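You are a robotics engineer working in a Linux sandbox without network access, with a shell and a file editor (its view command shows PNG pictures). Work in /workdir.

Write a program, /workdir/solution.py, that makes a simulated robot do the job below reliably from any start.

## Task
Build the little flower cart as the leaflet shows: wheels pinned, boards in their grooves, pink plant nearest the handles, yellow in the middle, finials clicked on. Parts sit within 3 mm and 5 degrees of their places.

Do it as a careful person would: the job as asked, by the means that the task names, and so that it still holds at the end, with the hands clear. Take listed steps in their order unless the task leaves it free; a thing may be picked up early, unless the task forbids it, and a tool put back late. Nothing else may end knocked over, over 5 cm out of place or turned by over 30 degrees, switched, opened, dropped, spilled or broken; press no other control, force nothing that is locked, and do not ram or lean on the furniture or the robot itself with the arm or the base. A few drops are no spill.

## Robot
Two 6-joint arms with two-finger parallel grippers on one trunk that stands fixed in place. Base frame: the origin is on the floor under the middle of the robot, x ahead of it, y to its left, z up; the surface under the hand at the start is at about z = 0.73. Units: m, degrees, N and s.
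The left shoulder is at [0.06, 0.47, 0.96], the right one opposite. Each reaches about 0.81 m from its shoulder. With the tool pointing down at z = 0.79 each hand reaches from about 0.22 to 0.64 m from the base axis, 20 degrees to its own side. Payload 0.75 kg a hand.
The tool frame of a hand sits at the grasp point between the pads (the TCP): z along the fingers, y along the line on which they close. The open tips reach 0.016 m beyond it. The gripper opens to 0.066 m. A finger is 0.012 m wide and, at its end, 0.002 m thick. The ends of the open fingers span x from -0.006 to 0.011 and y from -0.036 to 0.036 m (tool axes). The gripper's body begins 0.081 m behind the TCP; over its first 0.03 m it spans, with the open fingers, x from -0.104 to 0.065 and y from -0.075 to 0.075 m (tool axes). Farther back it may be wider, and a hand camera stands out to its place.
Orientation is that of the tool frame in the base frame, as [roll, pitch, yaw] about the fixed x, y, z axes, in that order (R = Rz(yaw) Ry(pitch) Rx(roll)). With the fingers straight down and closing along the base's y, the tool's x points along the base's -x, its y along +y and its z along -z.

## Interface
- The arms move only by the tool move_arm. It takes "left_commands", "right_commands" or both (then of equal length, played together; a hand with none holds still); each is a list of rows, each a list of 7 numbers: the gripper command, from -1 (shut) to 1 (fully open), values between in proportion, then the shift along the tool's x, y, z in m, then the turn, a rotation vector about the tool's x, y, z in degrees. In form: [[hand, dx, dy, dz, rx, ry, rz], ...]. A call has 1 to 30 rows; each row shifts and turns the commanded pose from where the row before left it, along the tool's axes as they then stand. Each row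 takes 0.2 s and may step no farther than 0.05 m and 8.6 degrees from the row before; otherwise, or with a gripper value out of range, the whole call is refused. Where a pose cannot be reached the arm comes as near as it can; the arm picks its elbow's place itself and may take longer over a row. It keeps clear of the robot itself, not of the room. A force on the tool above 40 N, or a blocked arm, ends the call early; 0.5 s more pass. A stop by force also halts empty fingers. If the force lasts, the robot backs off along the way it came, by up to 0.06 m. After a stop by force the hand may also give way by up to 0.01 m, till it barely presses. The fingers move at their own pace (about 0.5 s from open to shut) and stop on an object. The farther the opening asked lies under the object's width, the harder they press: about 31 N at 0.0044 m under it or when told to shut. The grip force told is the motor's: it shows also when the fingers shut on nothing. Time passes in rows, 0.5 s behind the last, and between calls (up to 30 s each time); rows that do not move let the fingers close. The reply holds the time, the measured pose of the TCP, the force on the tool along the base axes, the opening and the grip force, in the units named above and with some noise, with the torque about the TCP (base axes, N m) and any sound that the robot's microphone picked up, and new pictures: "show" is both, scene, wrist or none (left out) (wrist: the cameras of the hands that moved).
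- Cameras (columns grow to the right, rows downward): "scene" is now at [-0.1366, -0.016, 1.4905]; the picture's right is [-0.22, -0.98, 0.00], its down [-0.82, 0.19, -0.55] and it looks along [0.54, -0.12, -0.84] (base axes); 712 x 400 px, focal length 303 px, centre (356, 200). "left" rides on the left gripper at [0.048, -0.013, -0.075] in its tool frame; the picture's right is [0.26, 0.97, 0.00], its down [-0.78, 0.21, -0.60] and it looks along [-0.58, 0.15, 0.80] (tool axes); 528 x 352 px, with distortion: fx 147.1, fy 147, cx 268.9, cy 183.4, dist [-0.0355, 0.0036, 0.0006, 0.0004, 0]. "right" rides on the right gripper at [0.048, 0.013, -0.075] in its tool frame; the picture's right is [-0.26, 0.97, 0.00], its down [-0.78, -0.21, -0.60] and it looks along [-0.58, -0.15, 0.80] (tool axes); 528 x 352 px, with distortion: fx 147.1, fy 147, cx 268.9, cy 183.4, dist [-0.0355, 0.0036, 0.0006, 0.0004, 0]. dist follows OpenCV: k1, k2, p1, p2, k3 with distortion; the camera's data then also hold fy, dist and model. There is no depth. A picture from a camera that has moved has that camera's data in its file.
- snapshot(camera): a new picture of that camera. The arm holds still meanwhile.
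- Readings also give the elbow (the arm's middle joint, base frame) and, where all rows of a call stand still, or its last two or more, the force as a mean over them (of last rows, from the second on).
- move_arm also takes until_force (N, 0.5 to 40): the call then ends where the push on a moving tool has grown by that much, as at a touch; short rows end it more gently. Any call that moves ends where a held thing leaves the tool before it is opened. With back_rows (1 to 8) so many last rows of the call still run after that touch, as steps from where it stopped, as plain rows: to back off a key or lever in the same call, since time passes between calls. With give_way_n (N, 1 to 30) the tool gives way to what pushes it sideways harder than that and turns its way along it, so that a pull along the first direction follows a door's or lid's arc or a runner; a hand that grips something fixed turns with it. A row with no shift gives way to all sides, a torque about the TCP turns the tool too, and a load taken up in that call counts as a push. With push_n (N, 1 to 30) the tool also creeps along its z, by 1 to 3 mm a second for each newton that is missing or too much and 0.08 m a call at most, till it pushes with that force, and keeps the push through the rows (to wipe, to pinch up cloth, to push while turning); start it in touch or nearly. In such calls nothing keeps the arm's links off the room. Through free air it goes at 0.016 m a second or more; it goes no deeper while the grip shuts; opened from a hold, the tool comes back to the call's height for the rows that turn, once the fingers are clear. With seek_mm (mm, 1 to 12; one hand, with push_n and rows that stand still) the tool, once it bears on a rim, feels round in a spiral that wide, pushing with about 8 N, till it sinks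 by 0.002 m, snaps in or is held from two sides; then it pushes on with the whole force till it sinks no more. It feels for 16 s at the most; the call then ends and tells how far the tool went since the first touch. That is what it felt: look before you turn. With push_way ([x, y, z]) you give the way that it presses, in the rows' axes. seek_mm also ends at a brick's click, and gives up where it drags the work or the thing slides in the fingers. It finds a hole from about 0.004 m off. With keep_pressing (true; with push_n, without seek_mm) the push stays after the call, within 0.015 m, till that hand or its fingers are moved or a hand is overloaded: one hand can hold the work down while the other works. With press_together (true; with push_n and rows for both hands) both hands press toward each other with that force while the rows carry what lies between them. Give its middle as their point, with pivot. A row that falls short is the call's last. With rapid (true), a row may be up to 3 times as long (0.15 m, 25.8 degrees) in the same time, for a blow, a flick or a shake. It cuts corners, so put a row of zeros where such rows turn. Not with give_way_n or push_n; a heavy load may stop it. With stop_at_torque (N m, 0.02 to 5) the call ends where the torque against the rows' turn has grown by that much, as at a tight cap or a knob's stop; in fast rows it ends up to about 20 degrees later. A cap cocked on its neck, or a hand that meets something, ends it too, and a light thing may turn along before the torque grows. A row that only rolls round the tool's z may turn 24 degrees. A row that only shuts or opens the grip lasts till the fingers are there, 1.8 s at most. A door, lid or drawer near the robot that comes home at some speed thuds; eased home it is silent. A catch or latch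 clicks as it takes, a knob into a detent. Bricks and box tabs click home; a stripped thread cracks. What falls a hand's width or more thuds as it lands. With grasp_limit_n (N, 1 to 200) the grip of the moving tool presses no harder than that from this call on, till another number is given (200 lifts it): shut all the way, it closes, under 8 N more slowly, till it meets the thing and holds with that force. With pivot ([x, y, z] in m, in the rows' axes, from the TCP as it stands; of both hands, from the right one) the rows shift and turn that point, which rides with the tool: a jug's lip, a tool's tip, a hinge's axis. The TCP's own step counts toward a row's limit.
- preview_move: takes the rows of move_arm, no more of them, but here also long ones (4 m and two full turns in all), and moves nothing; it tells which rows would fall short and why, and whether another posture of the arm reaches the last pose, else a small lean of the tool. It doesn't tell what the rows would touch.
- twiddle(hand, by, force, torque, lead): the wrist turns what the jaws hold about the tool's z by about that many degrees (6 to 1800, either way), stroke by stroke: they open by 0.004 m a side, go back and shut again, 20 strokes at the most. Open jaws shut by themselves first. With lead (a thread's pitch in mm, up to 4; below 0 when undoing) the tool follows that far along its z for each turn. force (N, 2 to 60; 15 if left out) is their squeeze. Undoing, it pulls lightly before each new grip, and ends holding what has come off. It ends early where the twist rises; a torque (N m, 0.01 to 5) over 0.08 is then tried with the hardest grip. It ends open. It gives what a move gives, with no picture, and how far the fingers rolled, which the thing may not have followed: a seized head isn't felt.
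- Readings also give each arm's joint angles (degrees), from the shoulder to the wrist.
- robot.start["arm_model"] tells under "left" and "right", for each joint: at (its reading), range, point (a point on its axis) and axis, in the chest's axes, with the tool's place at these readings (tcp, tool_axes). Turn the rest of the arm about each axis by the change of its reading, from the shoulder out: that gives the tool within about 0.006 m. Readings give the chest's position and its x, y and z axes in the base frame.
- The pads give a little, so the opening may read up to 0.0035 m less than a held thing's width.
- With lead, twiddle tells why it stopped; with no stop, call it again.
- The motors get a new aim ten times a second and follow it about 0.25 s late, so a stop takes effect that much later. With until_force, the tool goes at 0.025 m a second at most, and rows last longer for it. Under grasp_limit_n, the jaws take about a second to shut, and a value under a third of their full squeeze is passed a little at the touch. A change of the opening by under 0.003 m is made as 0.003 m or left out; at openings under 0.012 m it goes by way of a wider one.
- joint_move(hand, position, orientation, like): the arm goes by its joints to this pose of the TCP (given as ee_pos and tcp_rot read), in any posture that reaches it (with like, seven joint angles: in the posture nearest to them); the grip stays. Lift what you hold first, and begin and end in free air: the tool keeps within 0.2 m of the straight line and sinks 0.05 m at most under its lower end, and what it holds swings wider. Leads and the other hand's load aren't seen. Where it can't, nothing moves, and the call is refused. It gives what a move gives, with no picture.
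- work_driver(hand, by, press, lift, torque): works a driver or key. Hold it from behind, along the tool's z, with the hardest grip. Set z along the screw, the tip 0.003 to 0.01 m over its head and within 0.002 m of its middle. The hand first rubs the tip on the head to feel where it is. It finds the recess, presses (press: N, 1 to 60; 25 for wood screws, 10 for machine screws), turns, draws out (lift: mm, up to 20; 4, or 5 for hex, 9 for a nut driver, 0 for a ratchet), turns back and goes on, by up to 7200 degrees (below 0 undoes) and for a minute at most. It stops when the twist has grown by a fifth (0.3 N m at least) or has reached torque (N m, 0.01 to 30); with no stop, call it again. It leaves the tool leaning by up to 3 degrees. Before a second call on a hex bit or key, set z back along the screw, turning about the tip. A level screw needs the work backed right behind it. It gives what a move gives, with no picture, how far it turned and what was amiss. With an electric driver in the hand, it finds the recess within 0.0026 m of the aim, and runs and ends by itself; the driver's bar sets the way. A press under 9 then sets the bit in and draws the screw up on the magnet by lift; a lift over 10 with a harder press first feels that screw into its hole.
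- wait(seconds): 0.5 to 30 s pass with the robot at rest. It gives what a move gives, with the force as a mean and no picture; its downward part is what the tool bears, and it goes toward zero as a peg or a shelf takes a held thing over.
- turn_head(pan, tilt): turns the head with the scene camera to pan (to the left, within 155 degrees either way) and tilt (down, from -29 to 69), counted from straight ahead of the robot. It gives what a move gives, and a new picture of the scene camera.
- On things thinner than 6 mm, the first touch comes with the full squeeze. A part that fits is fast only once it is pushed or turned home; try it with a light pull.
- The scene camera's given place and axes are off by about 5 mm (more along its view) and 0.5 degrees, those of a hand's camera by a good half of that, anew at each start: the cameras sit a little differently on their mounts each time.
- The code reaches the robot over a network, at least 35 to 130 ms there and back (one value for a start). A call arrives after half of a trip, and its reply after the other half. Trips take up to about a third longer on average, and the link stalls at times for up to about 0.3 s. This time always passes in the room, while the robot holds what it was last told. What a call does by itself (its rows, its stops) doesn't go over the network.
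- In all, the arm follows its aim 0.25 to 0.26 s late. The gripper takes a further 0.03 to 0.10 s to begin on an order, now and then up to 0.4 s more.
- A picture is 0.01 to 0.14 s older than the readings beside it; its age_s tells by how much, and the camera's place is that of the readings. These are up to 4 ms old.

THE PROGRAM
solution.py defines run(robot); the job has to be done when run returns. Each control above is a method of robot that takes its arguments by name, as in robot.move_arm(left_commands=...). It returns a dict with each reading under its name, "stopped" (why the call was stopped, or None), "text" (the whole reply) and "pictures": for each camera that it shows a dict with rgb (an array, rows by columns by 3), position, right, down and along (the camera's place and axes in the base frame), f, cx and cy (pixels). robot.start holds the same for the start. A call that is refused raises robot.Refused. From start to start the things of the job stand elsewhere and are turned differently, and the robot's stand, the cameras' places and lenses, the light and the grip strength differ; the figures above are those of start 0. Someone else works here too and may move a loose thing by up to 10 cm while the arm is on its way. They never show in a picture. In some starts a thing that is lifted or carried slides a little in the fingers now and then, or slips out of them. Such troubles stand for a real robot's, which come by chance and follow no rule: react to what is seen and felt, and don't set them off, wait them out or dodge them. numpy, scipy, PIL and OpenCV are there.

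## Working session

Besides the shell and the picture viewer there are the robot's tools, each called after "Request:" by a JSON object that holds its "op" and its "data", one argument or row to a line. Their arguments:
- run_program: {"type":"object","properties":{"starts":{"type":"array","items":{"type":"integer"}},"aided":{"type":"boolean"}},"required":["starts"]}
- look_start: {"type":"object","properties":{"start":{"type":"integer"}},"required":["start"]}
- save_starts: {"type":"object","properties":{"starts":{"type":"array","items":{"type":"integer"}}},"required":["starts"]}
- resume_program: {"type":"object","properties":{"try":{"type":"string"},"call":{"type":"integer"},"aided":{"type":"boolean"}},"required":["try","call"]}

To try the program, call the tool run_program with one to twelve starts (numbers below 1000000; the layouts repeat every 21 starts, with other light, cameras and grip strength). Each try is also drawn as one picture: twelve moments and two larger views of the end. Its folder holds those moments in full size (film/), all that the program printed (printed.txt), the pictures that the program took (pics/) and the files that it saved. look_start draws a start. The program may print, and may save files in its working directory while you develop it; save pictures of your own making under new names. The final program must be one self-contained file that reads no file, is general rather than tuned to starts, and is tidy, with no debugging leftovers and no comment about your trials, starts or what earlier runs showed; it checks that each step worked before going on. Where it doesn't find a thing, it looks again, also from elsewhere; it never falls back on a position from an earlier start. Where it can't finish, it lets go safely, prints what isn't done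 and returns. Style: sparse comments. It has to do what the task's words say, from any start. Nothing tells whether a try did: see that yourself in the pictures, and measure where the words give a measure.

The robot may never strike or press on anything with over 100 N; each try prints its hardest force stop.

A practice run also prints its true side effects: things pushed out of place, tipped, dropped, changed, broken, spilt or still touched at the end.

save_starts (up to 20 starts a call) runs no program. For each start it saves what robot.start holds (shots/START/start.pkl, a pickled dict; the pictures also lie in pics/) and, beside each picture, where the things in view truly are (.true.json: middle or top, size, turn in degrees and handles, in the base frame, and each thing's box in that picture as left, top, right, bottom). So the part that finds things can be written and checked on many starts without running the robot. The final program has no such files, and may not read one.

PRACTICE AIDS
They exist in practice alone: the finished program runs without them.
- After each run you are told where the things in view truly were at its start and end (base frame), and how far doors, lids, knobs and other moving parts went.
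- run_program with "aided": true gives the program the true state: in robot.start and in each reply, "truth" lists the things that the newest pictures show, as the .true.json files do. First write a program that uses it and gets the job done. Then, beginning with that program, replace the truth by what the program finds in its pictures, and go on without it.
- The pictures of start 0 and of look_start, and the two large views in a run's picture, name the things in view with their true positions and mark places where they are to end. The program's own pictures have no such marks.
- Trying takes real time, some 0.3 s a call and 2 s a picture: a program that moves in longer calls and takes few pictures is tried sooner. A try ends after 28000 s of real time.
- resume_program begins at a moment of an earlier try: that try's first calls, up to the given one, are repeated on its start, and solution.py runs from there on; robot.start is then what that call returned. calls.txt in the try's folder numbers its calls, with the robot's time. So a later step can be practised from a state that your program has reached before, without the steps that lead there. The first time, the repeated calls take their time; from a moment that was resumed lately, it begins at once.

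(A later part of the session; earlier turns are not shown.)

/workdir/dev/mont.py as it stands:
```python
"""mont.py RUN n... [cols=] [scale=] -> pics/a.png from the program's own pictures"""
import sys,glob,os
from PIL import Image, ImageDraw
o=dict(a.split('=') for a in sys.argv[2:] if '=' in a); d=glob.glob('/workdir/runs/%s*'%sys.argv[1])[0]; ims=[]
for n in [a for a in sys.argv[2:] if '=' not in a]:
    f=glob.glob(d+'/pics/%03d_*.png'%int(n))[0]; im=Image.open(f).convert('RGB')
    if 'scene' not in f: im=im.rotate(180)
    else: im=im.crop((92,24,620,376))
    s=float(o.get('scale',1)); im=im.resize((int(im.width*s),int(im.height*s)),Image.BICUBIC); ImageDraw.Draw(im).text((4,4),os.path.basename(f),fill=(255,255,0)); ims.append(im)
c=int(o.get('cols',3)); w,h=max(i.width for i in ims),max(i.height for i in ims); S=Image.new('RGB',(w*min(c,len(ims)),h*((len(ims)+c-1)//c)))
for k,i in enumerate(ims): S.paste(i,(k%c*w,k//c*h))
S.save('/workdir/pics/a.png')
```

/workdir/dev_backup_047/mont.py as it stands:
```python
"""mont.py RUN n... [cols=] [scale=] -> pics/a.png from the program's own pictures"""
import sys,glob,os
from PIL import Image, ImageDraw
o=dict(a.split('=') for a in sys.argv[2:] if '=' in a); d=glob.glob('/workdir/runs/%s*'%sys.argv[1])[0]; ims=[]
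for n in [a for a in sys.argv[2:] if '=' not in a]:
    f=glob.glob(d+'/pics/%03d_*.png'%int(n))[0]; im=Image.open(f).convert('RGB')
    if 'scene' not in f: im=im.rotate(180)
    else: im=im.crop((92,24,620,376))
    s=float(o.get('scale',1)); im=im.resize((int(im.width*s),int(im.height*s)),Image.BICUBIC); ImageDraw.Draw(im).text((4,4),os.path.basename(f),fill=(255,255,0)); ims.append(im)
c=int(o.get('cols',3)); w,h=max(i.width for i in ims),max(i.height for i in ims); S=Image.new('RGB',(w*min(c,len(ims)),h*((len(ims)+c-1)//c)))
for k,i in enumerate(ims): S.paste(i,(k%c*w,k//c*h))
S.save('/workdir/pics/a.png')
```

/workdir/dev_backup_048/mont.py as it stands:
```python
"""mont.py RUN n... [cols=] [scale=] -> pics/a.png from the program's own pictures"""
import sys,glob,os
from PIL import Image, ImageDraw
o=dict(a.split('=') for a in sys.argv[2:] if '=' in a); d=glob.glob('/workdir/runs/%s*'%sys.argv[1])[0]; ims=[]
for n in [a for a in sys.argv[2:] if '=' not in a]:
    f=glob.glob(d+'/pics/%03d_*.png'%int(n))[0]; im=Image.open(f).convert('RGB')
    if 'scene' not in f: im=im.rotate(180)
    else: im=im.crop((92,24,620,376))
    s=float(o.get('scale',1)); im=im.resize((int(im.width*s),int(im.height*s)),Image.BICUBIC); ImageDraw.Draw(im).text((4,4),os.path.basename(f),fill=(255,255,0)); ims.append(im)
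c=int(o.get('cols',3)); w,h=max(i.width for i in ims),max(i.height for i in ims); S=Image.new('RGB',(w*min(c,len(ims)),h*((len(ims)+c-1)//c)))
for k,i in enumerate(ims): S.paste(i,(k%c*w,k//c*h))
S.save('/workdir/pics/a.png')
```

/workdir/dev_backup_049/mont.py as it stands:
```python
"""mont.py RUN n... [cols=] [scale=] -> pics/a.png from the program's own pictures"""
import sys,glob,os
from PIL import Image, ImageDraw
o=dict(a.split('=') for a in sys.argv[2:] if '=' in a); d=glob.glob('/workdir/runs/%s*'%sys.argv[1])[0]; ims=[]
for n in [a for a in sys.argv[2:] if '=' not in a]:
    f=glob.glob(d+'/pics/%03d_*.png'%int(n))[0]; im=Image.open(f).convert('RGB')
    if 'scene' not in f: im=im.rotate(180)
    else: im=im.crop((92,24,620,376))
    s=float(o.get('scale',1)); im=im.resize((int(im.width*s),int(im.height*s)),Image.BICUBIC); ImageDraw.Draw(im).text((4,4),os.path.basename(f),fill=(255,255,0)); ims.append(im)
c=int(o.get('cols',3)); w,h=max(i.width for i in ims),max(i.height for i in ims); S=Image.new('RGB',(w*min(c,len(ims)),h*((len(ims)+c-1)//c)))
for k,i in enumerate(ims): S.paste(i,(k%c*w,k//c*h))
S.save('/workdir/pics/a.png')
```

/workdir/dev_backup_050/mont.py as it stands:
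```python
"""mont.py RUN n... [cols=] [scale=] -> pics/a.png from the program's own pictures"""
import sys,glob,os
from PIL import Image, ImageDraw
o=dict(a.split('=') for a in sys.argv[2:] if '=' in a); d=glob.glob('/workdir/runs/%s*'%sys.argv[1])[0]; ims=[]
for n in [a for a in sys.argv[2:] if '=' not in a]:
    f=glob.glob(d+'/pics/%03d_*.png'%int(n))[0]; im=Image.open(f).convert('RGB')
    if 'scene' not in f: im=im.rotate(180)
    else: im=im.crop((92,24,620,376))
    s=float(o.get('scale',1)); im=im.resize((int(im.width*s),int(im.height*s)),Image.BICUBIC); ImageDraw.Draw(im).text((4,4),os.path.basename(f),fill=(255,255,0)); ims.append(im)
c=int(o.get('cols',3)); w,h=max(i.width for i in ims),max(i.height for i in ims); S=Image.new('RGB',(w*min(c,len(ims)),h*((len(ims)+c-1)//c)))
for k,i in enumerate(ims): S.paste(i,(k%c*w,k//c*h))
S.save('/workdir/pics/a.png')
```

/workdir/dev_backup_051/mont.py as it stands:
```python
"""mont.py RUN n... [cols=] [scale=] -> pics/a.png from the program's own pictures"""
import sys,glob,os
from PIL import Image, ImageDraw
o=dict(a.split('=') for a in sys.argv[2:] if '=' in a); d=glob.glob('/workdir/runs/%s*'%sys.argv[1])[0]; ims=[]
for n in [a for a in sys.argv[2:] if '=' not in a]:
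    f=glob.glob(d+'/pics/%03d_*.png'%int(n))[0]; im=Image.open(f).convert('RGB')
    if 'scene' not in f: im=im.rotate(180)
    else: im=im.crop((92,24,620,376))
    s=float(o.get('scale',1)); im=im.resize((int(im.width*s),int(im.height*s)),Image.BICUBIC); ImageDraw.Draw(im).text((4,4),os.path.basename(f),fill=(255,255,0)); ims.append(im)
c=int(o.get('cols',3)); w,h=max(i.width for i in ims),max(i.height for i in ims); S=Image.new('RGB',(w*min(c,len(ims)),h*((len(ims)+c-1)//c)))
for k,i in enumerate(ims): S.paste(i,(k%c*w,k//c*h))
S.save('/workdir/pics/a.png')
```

Request:
{"op": "run_program", "data": {
  "starts": [147,148,149,150,151,152,153,154,155,156,157,163]
}}

```text
start 147: the program ran to its end; ended at 1999 s after 1582 calls; force stops 0; side effects: none; picture: runs/051_start147/film.png
truly, at the start (base frame, m): cart chassis middle [0.443, 0.02, 0.777], turned 89.0 degrees; side board middle [0.423, 0.309, 0.755], turned -87.0 degrees; side board middle [0.473, 0.312, 0.755], turned -87.0 degrees; tail board middle [0.523, 0.315, 0.755], turned -87.0 degrees; cart wheel middle [0.552, -0.227, 0.782], turned -88.0 degrees; canopy pole middle [0.556, -0.337, 0.813], turned -88.0 degrees; cart wheel middle [0.612, -0.224, 0.782], turned -88.0 degrees; canopy pole middle [0.616, -0.334, 0.813], turned -88.0 degrees; striped canopy middle [0.625, 0.213, 0.754], turned -93.0 degrees; pink potted plant middle [0.468, -0.198, 0.766], turned -85.0 degrees; yellow potted plant middle [0.32, -0.331, 0.766], turned -66.0 degrees; purple potted plant middle [0.36, -0.244, 0.766], turned 62.0 degrees; ball finial middle [0.607, 0.045, 0.739], turned 159.0 degrees; board rack middle [0.473, 0.312, 0.739], turned -87.0 degrees; wheel rack middle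 [0.584, -0.27, 0.743], turned -88.0 degrees; column sleeve middle [0.545, -0.435, 0.757], turned -90.0 degrees
truly, at the end (base frame, m): cart chassis middle [0.35, 0.022, 0.777], turned -90.0 degrees; side board middle [0.308, 0.001, 0.805], turned -90.0 degrees; side board middle [0.392, 0.001, 0.805], turned -90.0 degrees; tail board middle [0.35, 0.091, 0.805], turned 0.0 degrees; cart wheel middle [0.411, -0.039, 0.768], turned -90.0 degrees; linch pin middle [0.269, -0.04, 0.774], turned -60.0 degrees; canopy pole middle [0.35, -0.108, 0.863], turned -52.0 degrees; cart wheel middle [0.288, -0.039, 0.768], turned -90.0 degrees; linch pin middle [0.43, -0.039, 0.774], turned 92.0 degrees; canopy pole middle [0.35, 0.11, 0.863], turned -30.0 degrees; striped canopy middle [0.35, 0.001, 0.907], turned -90.0 degrees; pink potted plant middle [0.35, 0.054, 0.822], turned -69.0 degrees; yellow potted plant middle [0.351, 0.001, 0.822], turned -116.0 degrees; purple potted plant middle [0.35, -0.051, 0.822], turned 24.0 degrees; ball finial middle [0.351, 0.11, 0.944], turned -135.0 degrees; ball finial middle [0.351, -0.108, 0.944], turned 137.0 degrees
The flower cart is built.

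start 148: the program ran to its end; ended at 1817 s after 1460 calls; force stops 0; side effects: none; picture: runs/051_start148/film.png
truly, at the start (base frame, m): cart chassis middle [0.512, 0.028, 0.777], turned -90.0 degrees; side board middle [0.473, 0.294, 0.755], turned -88.0 degrees; side board middle [0.523, 0.296, 0.755], turned -88.0 degrees; tail board middle [0.573, 0.298, 0.755], turned -88.0 degrees; cart wheel middle [0.606, -0.206, 0.782], turned -112.0 degrees; canopy pole middle [0.565, -0.308, 0.813], turned -112.0 degrees; cart wheel middle [0.662, -0.228, 0.782], turned -112.0 degrees; canopy pole middle [0.621, -0.33, 0.813], turned -112.0 degrees; striped canopy middle [0.67, 0.185, 0.754], turned -90.0 degrees; pink potted plant middle [0.362, -0.104, 0.766], turned 44.0 degrees; yellow potted plant middle [0.32, -0.336, 0.766], turned 90.0 degrees; purple potted plant middle [0.324, -0.193, 0.766], turned -1.0 degrees; ball finial middle [0.388, 0.384, 0.739], turned 123.0 degrees; ball finial middle [0.649, 0.417, 0.739], turned -56.0 degrees; board rack middle [0.523, 0.296, 0.739], turned -88.0 degrees; wheel rack middle [0.617, -0.259, 0.743], turned -112.0 degrees
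truly, at the end (base frame, m): cart chassis middle [0.347, 0.024, 0.777], turned -89.0 degrees; side board middle [0.305, 0.003, 0.805], turned -89.0 degrees; side board middle [0.389, 0.004, 0.805], turned -89.0 degrees; tail board middle [0.346, 0.093, 0.805], turned 1.0 degrees; cart wheel middle [0.409, -0.036, 0.768], turned -89.0 degrees; linch pin middle [0.267, -0.038, 0.774], turned -59.0 degrees; canopy pole middle [0.348, -0.106, 0.863], turned -78.0 degrees; cart wheel middle [0.286, -0.038, 0.768], turned -89.0 degrees; linch pin middle [0.428, -0.036, 0.774], turned 79.0 degrees; striped canopy middle [0.347, 0.003, 0.907], turned -89.0 degrees; pink potted plant middle [0.347, 0.056, 0.822], turned 32.0 degrees; yellow potted plant middle [0.346, 0.002, 0.822], turned 40.0 degrees; purple potted plant middle [0.347, -0.05, 0.822], turned -47.0 degrees; ball finial middle [0.345, 0.112, 0.944], turned 106.0 degrees; ball finial middle [0.348, -0.107, 0.944], turned 131.0 degrees; flower dish middle [0.475, -0.55, 0.738], turned -90.0 degrees
The flower cart is built.

start 149: the program ran to its end; ended at 2109 s after 1726 calls; force stops 0; side effects: none; picture: runs/051_start149/film.png
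truly, at the start (base frame, m): cart chassis middle [0.48, 0.059, 0.777], turned -83.0 degrees; side board middle [0.376, 0.36, 0.755], turned -99.0 degrees; side board middle [0.425, 0.353, 0.755], turned -99.0 degrees; tail board middle [0.475, 0.346, 0.755], turned -99.0 degrees; cart wheel middle [0.564, -0.249, 0.782], turned -86.0 degrees; canopy pole middle [0.572, -0.358, 0.813], turned -86.0 degrees; cart wheel middle [0.624, -0.245, 0.782], turned -86.0 degrees; canopy pole middle [0.631, -0.354, 0.813], turned -86.0 degrees; striped canopy middle [0.67, 0.185, 0.754], turned -90.0 degrees; pink potted plant middle [0.411, -0.171, 0.766], turned 176.0 degrees; yellow potted plant middle [0.44, -0.373, 0.766], turned 97.0 degrees; purple potted plant middle [0.228, -0.233, 0.766], turned -97.0 degrees; ball finial middle [0.629, 0.373, 0.739], turned -156.0 degrees; ball finial middle [0.661, 0.474, 0.739], turned -173.0 degrees; drip pan middle [0.45, -0.845, 0.736], turned -90.0 degrees; candelabra foot middle [0.505, -0.715, 0.789], turned -90.0 degrees
truly, at the end (base frame, m): cart chassis middle [0.346, 0.025, 0.777], turned -89.0 degrees; side board middle [0.305, 0.003, 0.805], turned -89.0 degrees; side board middle [0.389, 0.005, 0.805], turned -89.0 degrees; tail board middle [0.345, 0.094, 0.805], turned 1.0 degrees; cart wheel middle [0.41, -0.035, 0.768], turned -89.0 degrees; linch pin middle [0.267, -0.037, 0.774], turned -59.0 degrees; canopy pole middle [0.349, -0.105, 0.863], turned -50.0 degrees; cart wheel middle [0.286, -0.037, 0.769], turned -89.0 degrees; linch pin middle [0.428, -0.035, 0.774], turned 81.0 degrees; striped canopy middle [0.348, 0.004, 0.907], turned -89.0 degrees; pink potted plant middle [0.346, 0.058, 0.822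], turned -165.0 degrees; yellow potted plant middle [0.347, 0.005, 0.822], turned 82.0 degrees; purple potted plant middle [0.347, -0.049, 0.822], turned 166.0 degrees; ball finial middle [0.346, 0.114, 0.944], turned 123.0 degrees; ball finial middle [0.35, -0.105, 0.944], turned -174.0 degrees; leaflet middle [0.423, 0.791, 0.863], turned 180.0 degrees
Trouble with fitting a side board: left arm: it found no way there; nothing moved
Trouble with fitting a pink plant: the pink plant is not where it was
The flower cart is built.

start 150: the program ran to its end; ended at 3412 s after 1989 calls; force stops 0; side effects: none; picture: runs/051_start150/film.png
truly, at the start (base frame, m): cart chassis middle [0.363, 0.062, 0.777], turned 80.0 degrees; side board middle [0.346, 0.33, 0.755], turned -82.0 degrees; side board middle [0.395, 0.337, 0.755], turned -82.0 degrees; tail board middle [0.445, 0.344, 0.755], turned -82.0 degrees; cart wheel middle [0.621, -0.067, 0.782], turned -91.0 degrees; canopy pole middle [0.618, -0.177, 0.813], turned -91.0 degrees; cart wheel middle [0.681, -0.068, 0.782], turned -91.0 degrees; linch pin middle [0.515, -0.28, 0.736], turned -179.0 degrees; canopy pole middle [0.678, -0.178, 0.813], turned -91.0 degrees; striped canopy middle [0.591, 0.26, 0.754], turned -104.0 degrees; pink potted plant middle [0.474, -0.136, 0.766], turned 13.0 degrees; yellow potted plant middle [0.386, -0.362, 0.766], turned -170.0 degrees; purple potted plant middle [0.443, -0.217, 0.766], turned -78.0 degrees; ball finial middle [0.506, 0.491, 0.739], turned 143.0 degrees; ball finial middle [0.523, -0.013, 0.739], turned 106.0 degrees; board rack middle [0.395, 0.337, 0.739], turned -82.0 degrees
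truly, at the end (base frame, m): cart chassis middle [0.387, 0.132, 0.803], turned -86.0 degrees; side board middle [0.493, 0.053, 0.743], turned -90.0 degrees; side board middle [0.453, 0.072, 0.744], turned -89.0 degrees; cart wheel middle [0.353, 0.063, 0.758], turned 59.0 degrees; linch pin middle [0.523, 0.098, 0.74], turned 87.0 degrees; canopy pole middle [0.593, -0.036, 0.735], turned -65.0 degrees; cart wheel middle [0.413, 0.08, 0.866], turned -60.0 degrees; canopy pole middle [0.475, 0.215, 0.756], turned -121.0 degrees; striped canopy middle [0.568, 0.142, 0.755], turned -3.0 degrees; pink potted plant middle [0.408, 0.247, 0.753], turned -127.0 degrees; yellow potted plant middle [0.57, 0.103, 0.759], turned 78.0 degrees; purple potted plant middle [0.557, 0.053, 0.753], turned -72.0 degrees; ball finial middle [0.506, 0.491, 0.739], turned 143.0 degrees; ball finial middle [0.491, -0.045, 0.739], turned -170.0 degrees; flower dish middle [0.475, -0.55, 0.738], turned -90.0 degrees; leaflet middle [0.423, 0.791, 0.863], turned 180.0 degrees
Trouble with fitting a wheel: right arm: stopped (right hand): the held thing left the tool; the commanded pose is now the measured one
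Trouble with fitting a canopy: the cart is not where it was
Trouble with fitting a canopy: left arm: it found no way there; nothing moved
Trouble with fitting a canopy: left arm: stopped (left hand): the held thing left the tool; the commanded pose is now the measured one
Trouble with bringing the chassis within reach: the chassis is not to be seen
Not done: bringing the chassis within reach, fitting a canopy, fitting a finial, fitting a finial, clicking the finials on, putting the wheel rack back, the last check

start 151: the program ran to its end; ended at 1960 s after 1533 calls; force stops 0; side effects: none; picture: runs/051_start151/film.png
truly, at the start (base frame, m): cart chassis middle [0.34, 0.04, 0.777], turned -73.0 degrees; side board middle [0.347, 0.327, 0.755], turned -91.0 degrees; side board middle [0.397, 0.325, 0.755], turned -91.0 degrees; tail board middle [0.447, 0.324, 0.755], turned -91.0 degrees; cart wheel middle [0.616, -0.214, 0.782], turned -117.0 degrees; canopy pole middle [0.566, -0.312, 0.813], turned -117.0 degrees; cart wheel middle [0.67, -0.242, 0.782], turned -117.0 degrees; canopy pole middle [0.62, -0.339, 0.813], turned -117.0 degrees; striped canopy middle [0.598, 0.217, 0.754], turned -78.0 degrees; pink potted plant middle [0.583, 0.033, 0.766], turned 100.0 degrees; yellow potted plant middle [0.34, -0.259, 0.766], turned -6.0 degrees; purple potted plant middle [0.477, -0.276, 0.766], turned -2.0 degrees; candelabra foot middle [0.505, -0.715, 0.789], turned -90.0 degrees; drip pan middle [0.45, -0.845, 0.736], turned -90.0 degrees; board rack middle [0.397, 0.325, 0.739], turned -91.0 degrees; flower dish middle [0.475, -0.55, 0.738], turned -90.0 degrees
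truly, at the end (base frame, m): cart chassis middle [0.352, 0.029, 0.777], turned -91.0 degrees; side board middle [0.31, 0.01, 0.805], turned -91.0 degrees; side board middle [0.394, 0.008, 0.805], turned -91.0 degrees; tail board middle [0.354, 0.098, 0.805], turned -1.0 degrees; cart wheel middle [0.412, -0.033, 0.768], turned -91.0 degrees; canopy pole middle [0.35, -0.1, 0.863], turned -86.0 degrees; cart wheel middle [0.289, -0.03, 0.768], turned -91.0 degrees; linch pin middle [0.432, -0.033, 0.774], turned 57.0 degrees; canopy pole middle [0.354, 0.118, 0.863], turned -101.0 degrees; striped canopy middle [0.352, 0.009, 0.907], turned -91.0 degrees; pink potted plant middle [0.353, 0.061, 0.822], turned -177.0 degrees; yellow potted plant middle [0.351, 0.008, 0.822], turned -52.0 degrees; purple potted plant middle [0.35, -0.044, 0.822], turned 1.0 degrees; ball finial middle [0.354, 0.118, 0.944], turned 124.0 degrees; ball finial middle [0.35, -0.101, 0.944], turned 147.0 degrees; flower dish middle [0.475, -0.55, 0.738], turned -90.0 degrees
Trouble with fitting a linch pin: the cart is not where it was
The flower cart is built.

start 152: the program ran to its end; ended at 2349 s after 1849 calls; force stops 0; side effects: none; picture: runs/051_start152/film.png
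truly, at the start (base frame, m): cart chassis middle [0.515, 0.126, 0.777], turned -90.0 degrees; side board middle [0.357, 0.44, 0.755], turned -118.0 degrees; side board middle [0.401, 0.416, 0.755], turned -118.0 degrees; tail board middle [0.445, 0.393, 0.755], turned -118.0 degrees; cart wheel middle [0.6, -0.107, 0.782], turned -98.0 degrees; linch pin middle [0.422, -0.126, 0.736], turned -10.0 degrees; canopy pole middle [0.584, -0.216, 0.813], turned -98.0 degrees; cart wheel middle [0.659, -0.115, 0.782], turned -98.0 degrees; canopy pole middle [0.644, -0.224, 0.813], turned -98.0 degrees; striped canopy middle [0.67, 0.285, 0.754], turned -90.0 degrees; pink potted plant middle [0.317, 0.017, 0.766], turned -172.0 degrees; yellow potted plant middle [0.342, -0.186, 0.766], turned 174.0 degrees; purple potted plant middle [0.339, 0.132, 0.766], turned 156.0 degrees; ball finial middle [0.544, 0.399, 0.739], turned -176.0 degrees; drip pan middle [0.45, -0.745, 0.736], turned -90.0 degrees; candelabra foot middle [0.505, -0.615, 0.789], turned -90.0 degrees
truly, at the end (base frame, m): cart chassis middle [0.347, 0.022, 0.777], turned -90.0 degrees; side board middle [0.305, 0.001, 0.805], turned 90.0 degrees; side board middle [0.389, 0.001, 0.805], turned 90.0 degrees; cart wheel middle [0.409, -0.039, 0.768], turned -90.0 degrees; linch pin middle [0.428, -0.039, 0.774], turned -95.0 degrees; canopy pole middle [0.347, -0.108, 0.863], turned -81.0 degrees; cart wheel middle [0.286, -0.04, 0.768], turned -90.0 degrees; linch pin middle [0.267, -0.039, 0.774], turned -66.0 degrees; striped canopy middle [0.347, 0.001, 0.907], turned -90.0 degrees; pink potted plant middle [0.347, 0.054, 0.822], turned -162.0 degrees; yellow potted plant middle [0.347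, 0.001, 0.822], turned -134.0 degrees; purple potted plant middle [0.347, -0.052, 0.822], turned 28.0 degrees; ball finial middle [0.346, 0.11, 0.944], turned -137.0 degrees; ball finial middle [0.347, -0.108, 0.944], turned 115.0 degrees; board rack middle [0.401, 0.416, 0.739], turned -118.0 degrees; flower dish middle [0.475, -0.45, 0.738], turned -90.0 degrees
Trouble with fitting a linch pin: right arm: it found no way there; nothing moved
The flower cart is built.

start 153: the program ran to its end; ended at 2114 s after 1582 calls; force stops 0; side effects: none; picture: runs/051_start153/film.png
truly, at the start (base frame, m): cart chassis middle [0.434, 0.073, 0.777], turned -90.0 degrees; side board middle [0.371, 0.382, 0.755], turned -127.0 degrees; side board middle [0.412, 0.352, 0.755], turned -127.0 degrees; tail board middle [0.452, 0.322, 0.755], turned -127.0 degrees; cart wheel middle [0.587, -0.213, 0.782], turned -73.0 degrees; canopy pole middle [0.619, -0.318, 0.813], turned -73.0 degrees; cart wheel middle [0.645, -0.195, 0.782], turned -73.0 degrees; canopy pole middle [0.676, -0.301, 0.813], turned -73.0 degrees; striped canopy middle [0.648, 0.175, 0.754], turned -87.0 degrees; pink potted plant middle [0.416, -0.116, 0.766], turned 127.0 degrees; yellow potted plant middle [0.373, -0.379, 0.766], turned -90.0 degrees; purple potted plant middle [0.257, -0.159, 0.766], turned -69.0 degrees; ball finial middle [0.65, 0.489, 0.739], turned 151.0 degrees; board rack middle [0.412, 0.352, 0.739], turned -127.0 degrees; wheel rack middle [0.629, -0.247, 0.743], turned -73.0 degrees; column sleeve middle [0.545, -0.435, 0.757], turned -90.0 degrees
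truly, at the end (base frame, m): cart chassis middle [0.348, 0.026, 0.777], turned -89.0 degrees; side board middle [0.306, 0.005, 0.805], turned 91.0 degrees; side board middle [0.39, 0.007, 0.805], turned 91.0 degrees; cart wheel middle [0.41, -0.033, 0.768], turned -89.0 degrees; canopy pole middle [0.35, -0.104, 0.863], turned -40.0 degrees; cart wheel middle [0.286, -0.036, 0.769], turned -89.0 degrees; linch pin middle [0.429, -0.033, 0.774], turned 82.0 degrees; striped canopy middle [0.349, 0.005, 0.907], turned -89.0 degrees; pink potted plant middle [0.347, 0.059, 0.822], turned 137.0 degrees; yellow potted plant middle [0.348, 0.005, 0.822], turned -119.0 degrees; purple potted plant middle [0.349, -0.048, 0.822], turned -129.0 degrees; ball finial middle [0.351, -0.104, 0.944], turned 133.0 degrees; ball finial middle [0.347, 0.115, 0.944], turned -163.0 degrees; flower dish middle [0.475, -0.55, 0.738], turned -90.0 degrees; leaflet middle [0.423, 0.791, 0.863], turned 180.0 degrees; board rack middle [0.412, 0.352, 0.739], turned -127.0 degrees
The flower cart is built.

start 154: the program ran to its end; ended at 2053 s after 1587 calls; force stops 0; side effects: none; picture: runs/051_start154/film.png
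truly, at the start (base frame, m): cart chassis middle [0.503, 0.069, 0.777], turned -91.0 degrees; side board middle [0.336, 0.399, 0.755], turned -102.0 degrees; side board middle [0.385, 0.389, 0.755], turned -102.0 degrees; tail board middle [0.434, 0.379, 0.755], turned -102.0 degrees; cart wheel middle [0.528, -0.178, 0.782], turned -57.0 degrees; canopy pole middle [0.587, -0.271, 0.813], turned -57.0 degrees; cart wheel middle [0.578, -0.146, 0.782], turned -57.0 degrees; canopy pole middle [0.638, -0.238, 0.813], turned -57.0 degrees; striped canopy middle [0.67, 0.235, 0.754], turned -90.0 degrees; pink potted plant middle [0.336, 0.017, 0.766], turned -122.0 degrees; yellow potted plant middle [0.321, -0.238, 0.766], turned -143.0 degrees; purple potted plant middle [0.326, -0.137, 0.766], turned -34.0 degrees; ball finial middle [0.438, 0.532, 0.739], turned -175.0 degrees; wheel rack middle [0.577, -0.2, 0.743], turned -57.0 degrees; board rack middle [0.385, 0.389, 0.739], turned -102.0 degrees
truly, at the end (base frame, m): cart chassis middle [0.349, 0.022, 0.777], turned -90.0 degrees; side board middle [0.391, 0.001, 0.805], turned -90.0 degrees; side board middle [0.307, 0.001, 0.805], turned -90.0 degrees; cart wheel middle [0.411, -0.039, 0.769], turned 90.0 degrees; canopy pole middle [0.349, -0.108, 0.863], turned -29.0 degrees; cart wheel middle [0.287, -0.039, 0.768], turned 90.0 degrees; linch pin middle [0.43, -0.039, 0.774], turned 91.0 degrees; striped canopy middle [0.349, 0.001, 0.907], turned -90.0 degrees; pink potted plant middle [0.349, 0.055, 0.822], turned -113.0 degrees; yellow potted plant middle [0.349, 0.001, 0.822], turned -72.0 degrees; purple potted plant middle [0.348, -0.052, 0.822], turned -75.0 degrees; ball finial middle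 [0.349, 0.111, 0.944], turned 131.0 degrees; ball finial middle [0.349, -0.108, 0.944], turned 134.0 degrees; board rack middle [0.385, 0.389, 0.739], turned -102.0 degrees; flower dish middle [0.475, -0.5, 0.738], turned -90.0 degrees; candelabra foot middle [0.505, -0.665, 0.789], turned -90.0 degrees
Trouble with bringing the chassis within reach: the yellow plant is not where it was
The flower cart is built.

start 155: the program ran to its end; ended at 1969 s after 1556 calls; force stops 0; side effects: none; picture: runs/051_start155/film.png
truly, at the start (base frame, m): cart chassis middle [0.453, 0.061, 0.777], turned 34.0 degrees; side board middle [0.51, 0.381, 0.755], turned -94.0 degrees; side board middle [0.56, 0.378, 0.755], turned -94.0 degrees; tail board middle [0.61, 0.375, 0.755], turned -94.0 degrees; cart wheel middle [0.585, -0.164, 0.782], turned -85.0 degrees; canopy pole middle [0.595, -0.273, 0.813], turned -85.0 degrees; cart wheel middle [0.645, -0.158, 0.782], turned -85.0 degrees; canopy pole middle [0.655, -0.268, 0.813], turned -85.0 degrees; striped canopy middle [0.712, 0.172, 0.754], turned -90.0 degrees; pink potted plant middle [0.51, -0.242, 0.766], turned 177.0 degrees; yellow potted plant middle [0.516, -0.36, 0.766], turned -127.0 degrees; purple potted plant middle [0.404, -0.315, 0.766], turned -61.0 degrees; ball finial middle [0.367, 0.395, 0.739], turned 101.0 degrees; ball finial middle [0.403, 0.351, 0.739], turned 92.0 degrees; drip pan middle [0.5, -0.795, 0.736], turned -90.0 degrees; candelabra foot middle [0.555, -0.665, 0.789], turned -90.0 degrees
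truly, at the end (base frame, m): cart chassis middle [0.348, 0.022, 0.777], turned -89.0 degrees; side board middle [0.306, 0.001, 0.805], turned -89.0 degrees; side board middle [0.39, 0.002, 0.805], turned -90.0 degrees; tail board middle [0.347, 0.091, 0.805], turned 1.0 degrees; cart wheel middle [0.411, -0.039, 0.768], turned -89.0 degrees; linch pin middle [0.268, -0.04, 0.774], turned -49.0 degrees; canopy pole middle [0.35, -0.108, 0.863], turned -58.0 degrees; cart wheel middle [0.288, -0.04, 0.768], turned -89.0 degrees; linch pin middle [0.43, -0.038, 0.774], turned 81.0 degrees; striped canopy middle [0.348, 0.001, 0.907], turned -89.0 degrees; pink potted plant middle [0.348, 0.054, 0.822], turned -161.0 degrees; yellow potted plant middle [0.348, 0.001, 0.822], turned -107.0 degrees; purple potted plant middle [0.349, -0.052, 0.822], turned 19.0 degrees; ball finial middle [0.347, 0.11, 0.944], turned 140.0 degrees; ball finial middle [0.35, -0.108, 0.944], turned 143.0 degrees; flower dish middle [0.525, -0.5, 0.738], turned -90.0 degrees
The flower cart is built.

start 156: the program ran to its end; ended at 2326 s after 1727 calls; force stops 0; side effects: none; picture: runs/051_start156/film.png
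truly, at the start (base frame, m): cart chassis middle [0.419, 0.096, 0.777], turned 11.0 degrees; side board middle [0.465, 0.334, 0.755], turned -92.0 degrees; side board middle [0.515, 0.332, 0.755], turned -92.0 degrees; tail board middle [0.565, 0.33, 0.755], turned -92.0 degrees; cart wheel middle [0.555, -0.2, 0.782], turned -90.0 degrees; linch pin middle [0.389, -0.145, 0.736], turned 168.0 degrees; canopy pole middle [0.555, -0.31, 0.813], turned -90.0 degrees; cart wheel middle [0.615, -0.2, 0.782], turned -90.0 degrees; canopy pole middle [0.615, -0.31, 0.813], turned -90.0 degrees; striped canopy middle [0.67, 0.185, 0.754], turned -90.0 degrees; pink potted plant middle [0.35, -0.387, 0.766], turned -105.0 degrees; yellow potted plant middle [0.45, -0.152, 0.766], turned -151.0 degrees; purple potted plant middle [0.3, -0.233, 0.766], turned -175.0 degrees; ball finial middle [0.325, 0.277, 0.739], turned -113.0 degrees; ball finial middle [0.66, 0.417, 0.739], turned 133.0 degrees; drip pan middle [0.45, -0.845, 0.736], turned -90.0 degrees
truly, at the end (base frame, m): cart chassis middle [0.354, 0.025, 0.777], turned -89.0 degrees; side board middle [0.312, 0.003, 0.805], turned -89.0 degrees; side board middle [0.396, 0.006, 0.805], turned -89.0 degrees; tail board middle [0.353, 0.095, 0.805], turned 1.0 degrees; cart wheel middle [0.416, -0.034, 0.768], turned -89.0 degrees; linch pin middle [0.274, -0.037, 0.774], turned -5.0 degrees; canopy pole middle [0.356, -0.105, 0.863], turned -58.0 degrees; cart wheel middle [0.294, -0.037, 0.768], turned -89.0 degrees; linch pin middle [0.435, -0.034, 0.774], turned -124.0 degrees; striped canopy middle [0.354, 0.004, 0.907], turned -89.0 degrees; pink potted plant middle [0.353, 0.058, 0.822], turned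 -136.0 degrees; yellow potted plant middle [0.354, 0.005, 0.822], turned -139.0 degrees; purple potted plant middle [0.356, -0.048, 0.822], turned -107.0 degrees; ball finial middle [0.352, 0.114, 0.944], turned 136.0 degrees; ball finial middle [0.356, -0.105, 0.944], turned 140.0 degrees; flower dish middle [0.475, -0.55, 0.738], turned -90.0 degrees
The flower cart is built.

start 157: the program ran to its end; ended at 1927 s after 1571 calls; force stops 0; side effects: none; picture: runs/051_start157/film.png
truly, at the start (base frame, m): cart chassis middle [0.554, 0.035, 0.777], turned -92.0 degrees; side board middle [0.493, 0.298, 0.755], turned -87.0 degrees; side board middle [0.543, 0.301, 0.755], turned -87.0 degrees; tail board middle [0.593, 0.304, 0.755], turned -87.0 degrees; cart wheel middle [0.593, -0.225, 0.782], turned -103.0 degrees; canopy pole middle [0.569, -0.332, 0.813], turned -103.0 degrees; cart wheel middle [0.652, -0.238, 0.782], turned -103.0 degrees; canopy pole middle [0.628, -0.345, 0.813], turned -103.0 degrees; striped canopy middle [0.72, 0.185, 0.754], turned -90.0 degrees; pink potted plant middle [0.371, -0.079, 0.766], turned 89.0 degrees; yellow potted plant middle [0.353, -0.187, 0.766], turned 82.0 degrees; purple potted plant middle [0.493, -0.296, 0.766], turned 130.0 degrees; ball finial middle [0.493, 0.481, 0.739], turned 101.0 degrees; ball finial middle [0.313, 0.11, 0.739], turned -128.0 degrees; wheel rack middle [0.613, -0.275, 0.743], turned -103.0 degrees
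truly, at the end (base frame, m): cart chassis middle [0.349, 0.022, 0.777], turned -90.0 degrees; side board middle [0.307, 0.001, 0.805], turned -90.0 degrees; side board middle [0.392, 0.0, 0.805], turned -90.0 degrees; cart wheel middle [0.411, -0.039, 0.768], turned -90.0 degrees; canopy pole middle [0.349, -0.108, 0.863], turned -70.0 degrees; cart wheel middle [0.288, -0.039, 0.769], turned -90.0 degrees; linch pin middle [0.43, -0.039, 0.774], turned 80.0 degrees; canopy pole middle [0.349, 0.11, 0.863], turned -43.0 degrees; striped canopy middle [0.35, 0.001, 0.907], turned -90.0 degrees; pink potted plant middle [0.349, 0.054, 0.822], turned 101.0 degrees; yellow potted plant middle [0.349, 0.001, 0.822], turned 48.0 degrees; purple potted plant middle [0.348, -0.052, 0.822], turned 174.0 degrees; ball finial middle [0.35, 0.11, 0.944], turned 105.0 degrees; ball finial middle [0.35, -0.109, 0.944], turned 165.0 degrees; flower dish middle [0.525, -0.55, 0.738], turned -90.0 degrees; leaflet middle [0.473, 0.791, 0.863], turned 180.0 degrees
The flower cart is built.

start 163: the program ran to its end; ended at 1836 s after 1436 calls; force stops 0; side effects: none; picture: runs/051_start163/film.png
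truly, at the start (base frame, m): cart chassis middle [0.362, -0.071, 0.777], turned -80.0 degrees; side board middle [0.428, 0.364, 0.755], turned -88.0 degrees; side board middle [0.478, 0.366, 0.755], turned -88.0 degrees; tail board middle [0.528, 0.368, 0.755], turned -88.0 degrees; cart wheel middle [0.525, -0.234, 0.782], turned -81.0 degrees; linch pin middle [0.534, -0.293, 0.756], turned -81.0 degrees; canopy pole middle [0.542, -0.343, 0.813], turned -81.0 degrees; cart wheel middle [0.584, -0.225, 0.782], turned -81.0 degrees; linch pin middle [0.693, -0.229, 0.736], turned -158.0 degrees; canopy pole middle [0.601, -0.333, 0.813], turned -81.0 degrees; striped canopy middle [0.656, 0.207, 0.754], turned -89.0 degrees; pink potted plant middle [0.391, -0.446, 0.766], turned -96.0 degrees; yellow potted plant middle [0.447, -0.319, 0.766], turned -62.0 degrees; purple potted plant middle [0.31, -0.279, 0.766], turned 113.0 degrees; ball finial middle [0.57, 0.169, 0.739], turned 18.0 degrees; ball finial middle [0.476, 0.115, 0.739], turned -64.0 degrees
truly, at the end (base frame, m): cart chassis middle [0.352, 0.025, 0.777], turned -90.0 degrees; side board middle [0.31, 0.004, 0.805], turned -90.0 degrees; side board middle [0.394, 0.004, 0.805], turned -90.0 degrees; cart wheel middle [0.414, -0.036, 0.768], turned -90.0 degrees; linch pin middle [0.271, -0.035, 0.774], turned -61.0 degrees; canopy pole middle [0.352, -0.105, 0.863], turned -52.0 degrees; cart wheel middle [0.291, -0.036, 0.768], turned -90.0 degrees; linch pin middle [0.433, -0.036, 0.774], turned -135.0 degrees; striped canopy middle [0.353, 0.004, 0.907], turned -90.0 degrees; pink potted plant middle [0.352, 0.057, 0.822], turned 15.0 degrees; yellow potted plant middle [0.353,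 0.005, 0.822], turned 9.0 degrees; purple potted plant middle [0.351, -0.049, 0.822], turned 60.0 degrees; ball finial middle [0.353, 0.114, 0.944], turned -139.0 degrees; ball finial middle [0.353, -0.105, 0.944], turned 134.0 degrees; flower dish middle [0.475, -0.55, 0.738], turned -90.0 degrees; leaflet middle [0.423, 0.791, 0.863], turned 180.0 degrees
The flower cart is built.
```

```bash
cd /workdir; ls runs/051_start150/pics | grep png | sort -n | awk -F_ '$1>1380' | tr '\n' ' '; ls runs/051_start150/film
```

```text
1392_right.png 1394_left.png 1398_right.png 1400_left.png 1408_right.png 1410_left.png 1414_scene.png 1419_right.png 1424_right.png 1439_right.png 1444_right.png 1446_left.png 1453_right.png 1455_left.png 1480_right.png 1482_left.png 1490_right.png 1492_left.png 1501_right.png 1503_left.png 1508_scene.png 1513_right.png 1517_right.png 1533_right.png 1539_right.png 1541_left.png 1547_right.png 1549_left.png 1558_right.png 1560_left.png 1566_right.png 1568_left.png 1578_right.png 1580_left.png 1584_scene.png 1593_left.png 1598_left.png 1603_left.png 1617_left.png 1622_left.png 1624_right.png 1633_scene.png 1634_scene.png 1639_right.png 1652_scene.png 1653_scene.png 1658_right.png 1679_scene.png 1680_scene.png 1681_scene.png 1682_scene.png 1687_right.png 1692_right.png 1700_left.png 1708_right.png 1712_right.png 1720_left.png 1729_right.png 1733_right.png 1740_left.png 1745_left.png 1752_right.png 1758_left.png 1765_right.png 1771_right.png 1778_left.png 1783_left.png 1790_right.png 1797_left.png 1801_left.png 1807_scene.png 1808_scene.png 1809_scene.png 1810_scene.png 1815_right.png 1819_right.png 1827_left.png 1835_right.png 1843_left.png 1851_right.png 1855_right.png 1863_left.png 1868_left.png 1875_right.png 1882_left.png 1889_right.png 1894_right.png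 1901_left.png 1906_left.png 1913_right.png 1921_left.png 1925_left.png 1931_scene.png 1932_scene.png 1933_scene.png 1934_scene.png 1939_right.png 1947_left.png 1951_left.png 1959_right.png 1967_left.png 1975_right.png 1980_right.png 1988_left.png 1992_left.png 1999_right.png 2005_left.png 2012_right.png 2017_right.png 2024_left.png 2029_left.png 2036_right.png 2043_left.png 2048_left.png 00_0s.png
01_118s.png
02_423s.png
03_759s.png
04_1357s.png
05_1819s.png
06_2220s.png
07_2346s.png
08_2714s.png
09_3021s.png
10_3225s.png
11_3412s.png
```

View /workdir/runs/051_start150/film.png

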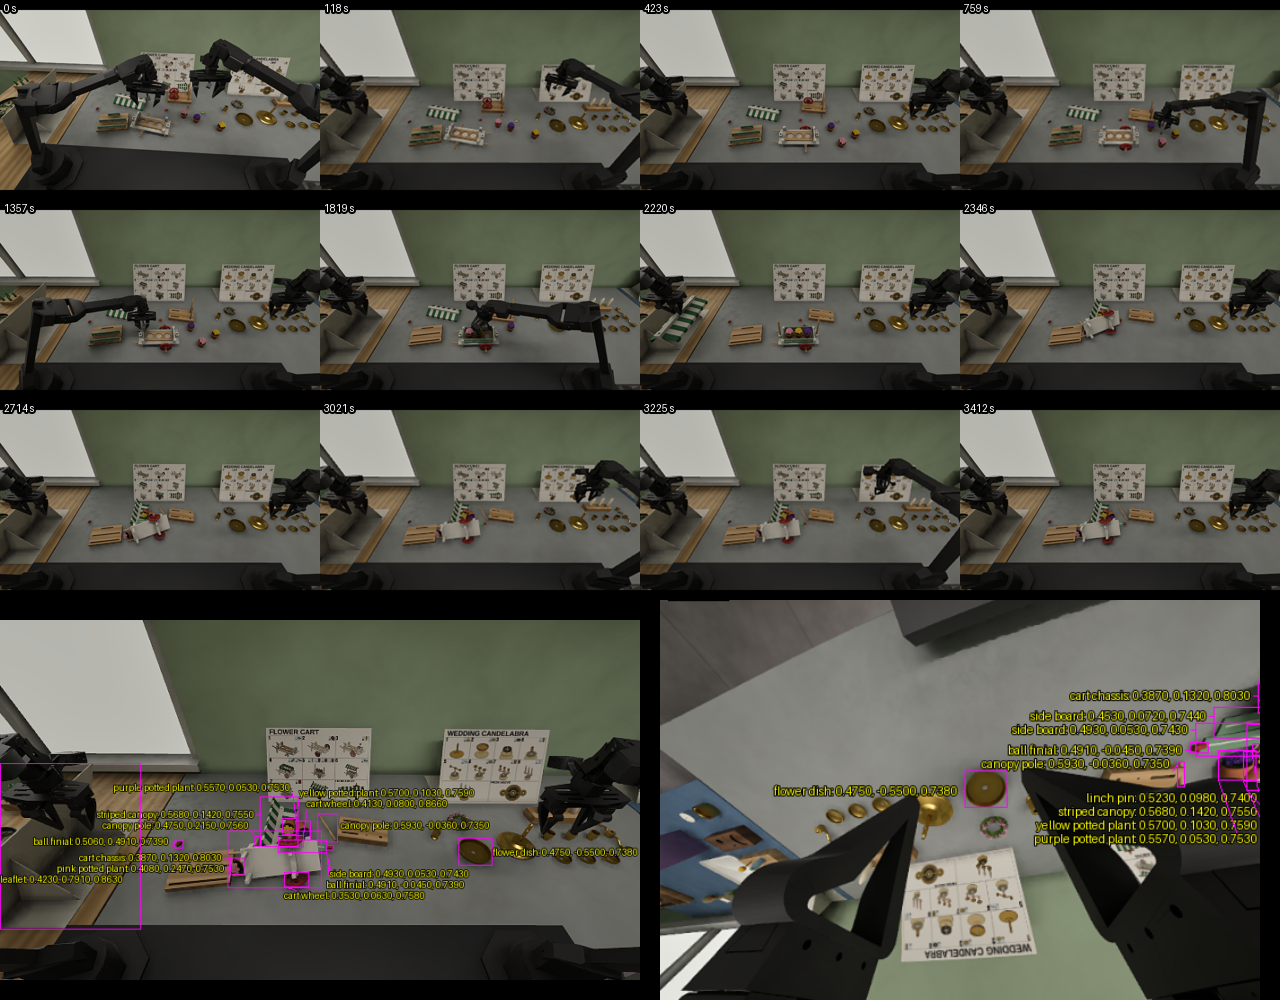

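```bash
cd /workdir && python dev/mont.py 051_start150 1584 1593 1598 1603 1617 1622 1624 1633 1634 1639 1652 1653 1658 1679 cols=4; awk '$1>=1545 && $1<=1625' runs/051_start150/calls.txt | tr '\n' ';' | cut -c1-4000
```

```text
1545 2151.2 s joint_move;1546 2152.4 s wait;1547 2152.6 s snapshot;1548 2154.3 s joint_move;1549 2155.2 s joint_move;1550 2156.3 s move_arm;1551 2157.2 s joint_move;1552 2158.1 s joint_move;1553 2158.9 s joint_move;1554 2159.8 s joint_move;1555 2160.7 s joint_move;1556 2161.6 s joint_move;1557 2168.5 s move_arm;1558 2170.6 s move_arm;1559 2171.6 s joint_move;1560 2172.7 s wait;1561 2172.8 s snapshot;1562 2180.6 s move_arm;1563 2185.7 s move_arm;1564 2186.6 s joint_move;1565 2187.8 s wait;1566 2187.9 s snapshot;1567 2189.5 s wait;1568 2189.6 s snapshot;1569 2191.8 s wait;1570 2193.5 s wait;1571 2200.3 s move_arm;1572 2205.4 s move_arm;1573 2206.3 s joint_move;1574 2213.1 s move_arm;1575 2218.7 s move_arm;1576 2219.6 s joint_move;1577 2219.7 s snapshot;1578 2220.3 s snapshot;1579 2227.7 s move_arm;1580 2232.7 s move_arm;1581 2233.6 s joint_move;1582 2234.8 s wait;1583 2234.9 s snapshot;1584 2242.9 s move_arm;1585 2246.8 s move_arm;1586 2248.6 s wait;1587 2250.2 s wait;1588 2257.3 s move_arm;1589 2262.3 s move_arm;1590 2263.2 s joint_move;1591 2266.2 s move_arm;1592 2271.7 s move_arm;1593 2274.2 s joint_move;1594 2274.4 s snapshot;1595 2277.1 s snapshot;1596 2284.3 s move_arm;1597 2289.7 s move_arm;1598 2290.6 s joint_move;1599 2291.7 s wait;1600 2291.9 s snapshot;1601 2300.3 s move_arm;1602 2303.6 s move_arm;1603 2305.5 s wait;1604 2307.1 s wait;1605 2308.0 s joint_move;1606 2315.0 s move_arm;1607 2319.9 s move_arm;1608 2320.8 s joint_move;1609 2322.7 s move_arm;1610 2323.6 s joint_move;1611 2325.3 s joint_move;1612 2326.9 s wait;1613 2328.6 s wait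;1614 2329.6 s joint_move;1615 2336.3 s move_arm;1616 2340.5 s move_arm;1617 2341.4 s joint_move;1618 2342.9 s move_arm;1619 2343.0 s snapshot;1620 2346.1 s snapshot;1621 2349.1 s snapshot;1622 2351.1 s snapshot;1623 2362.8 s move_arm;1624 2367.6 s move_arm;1625 2368.4 s joint_move;
```

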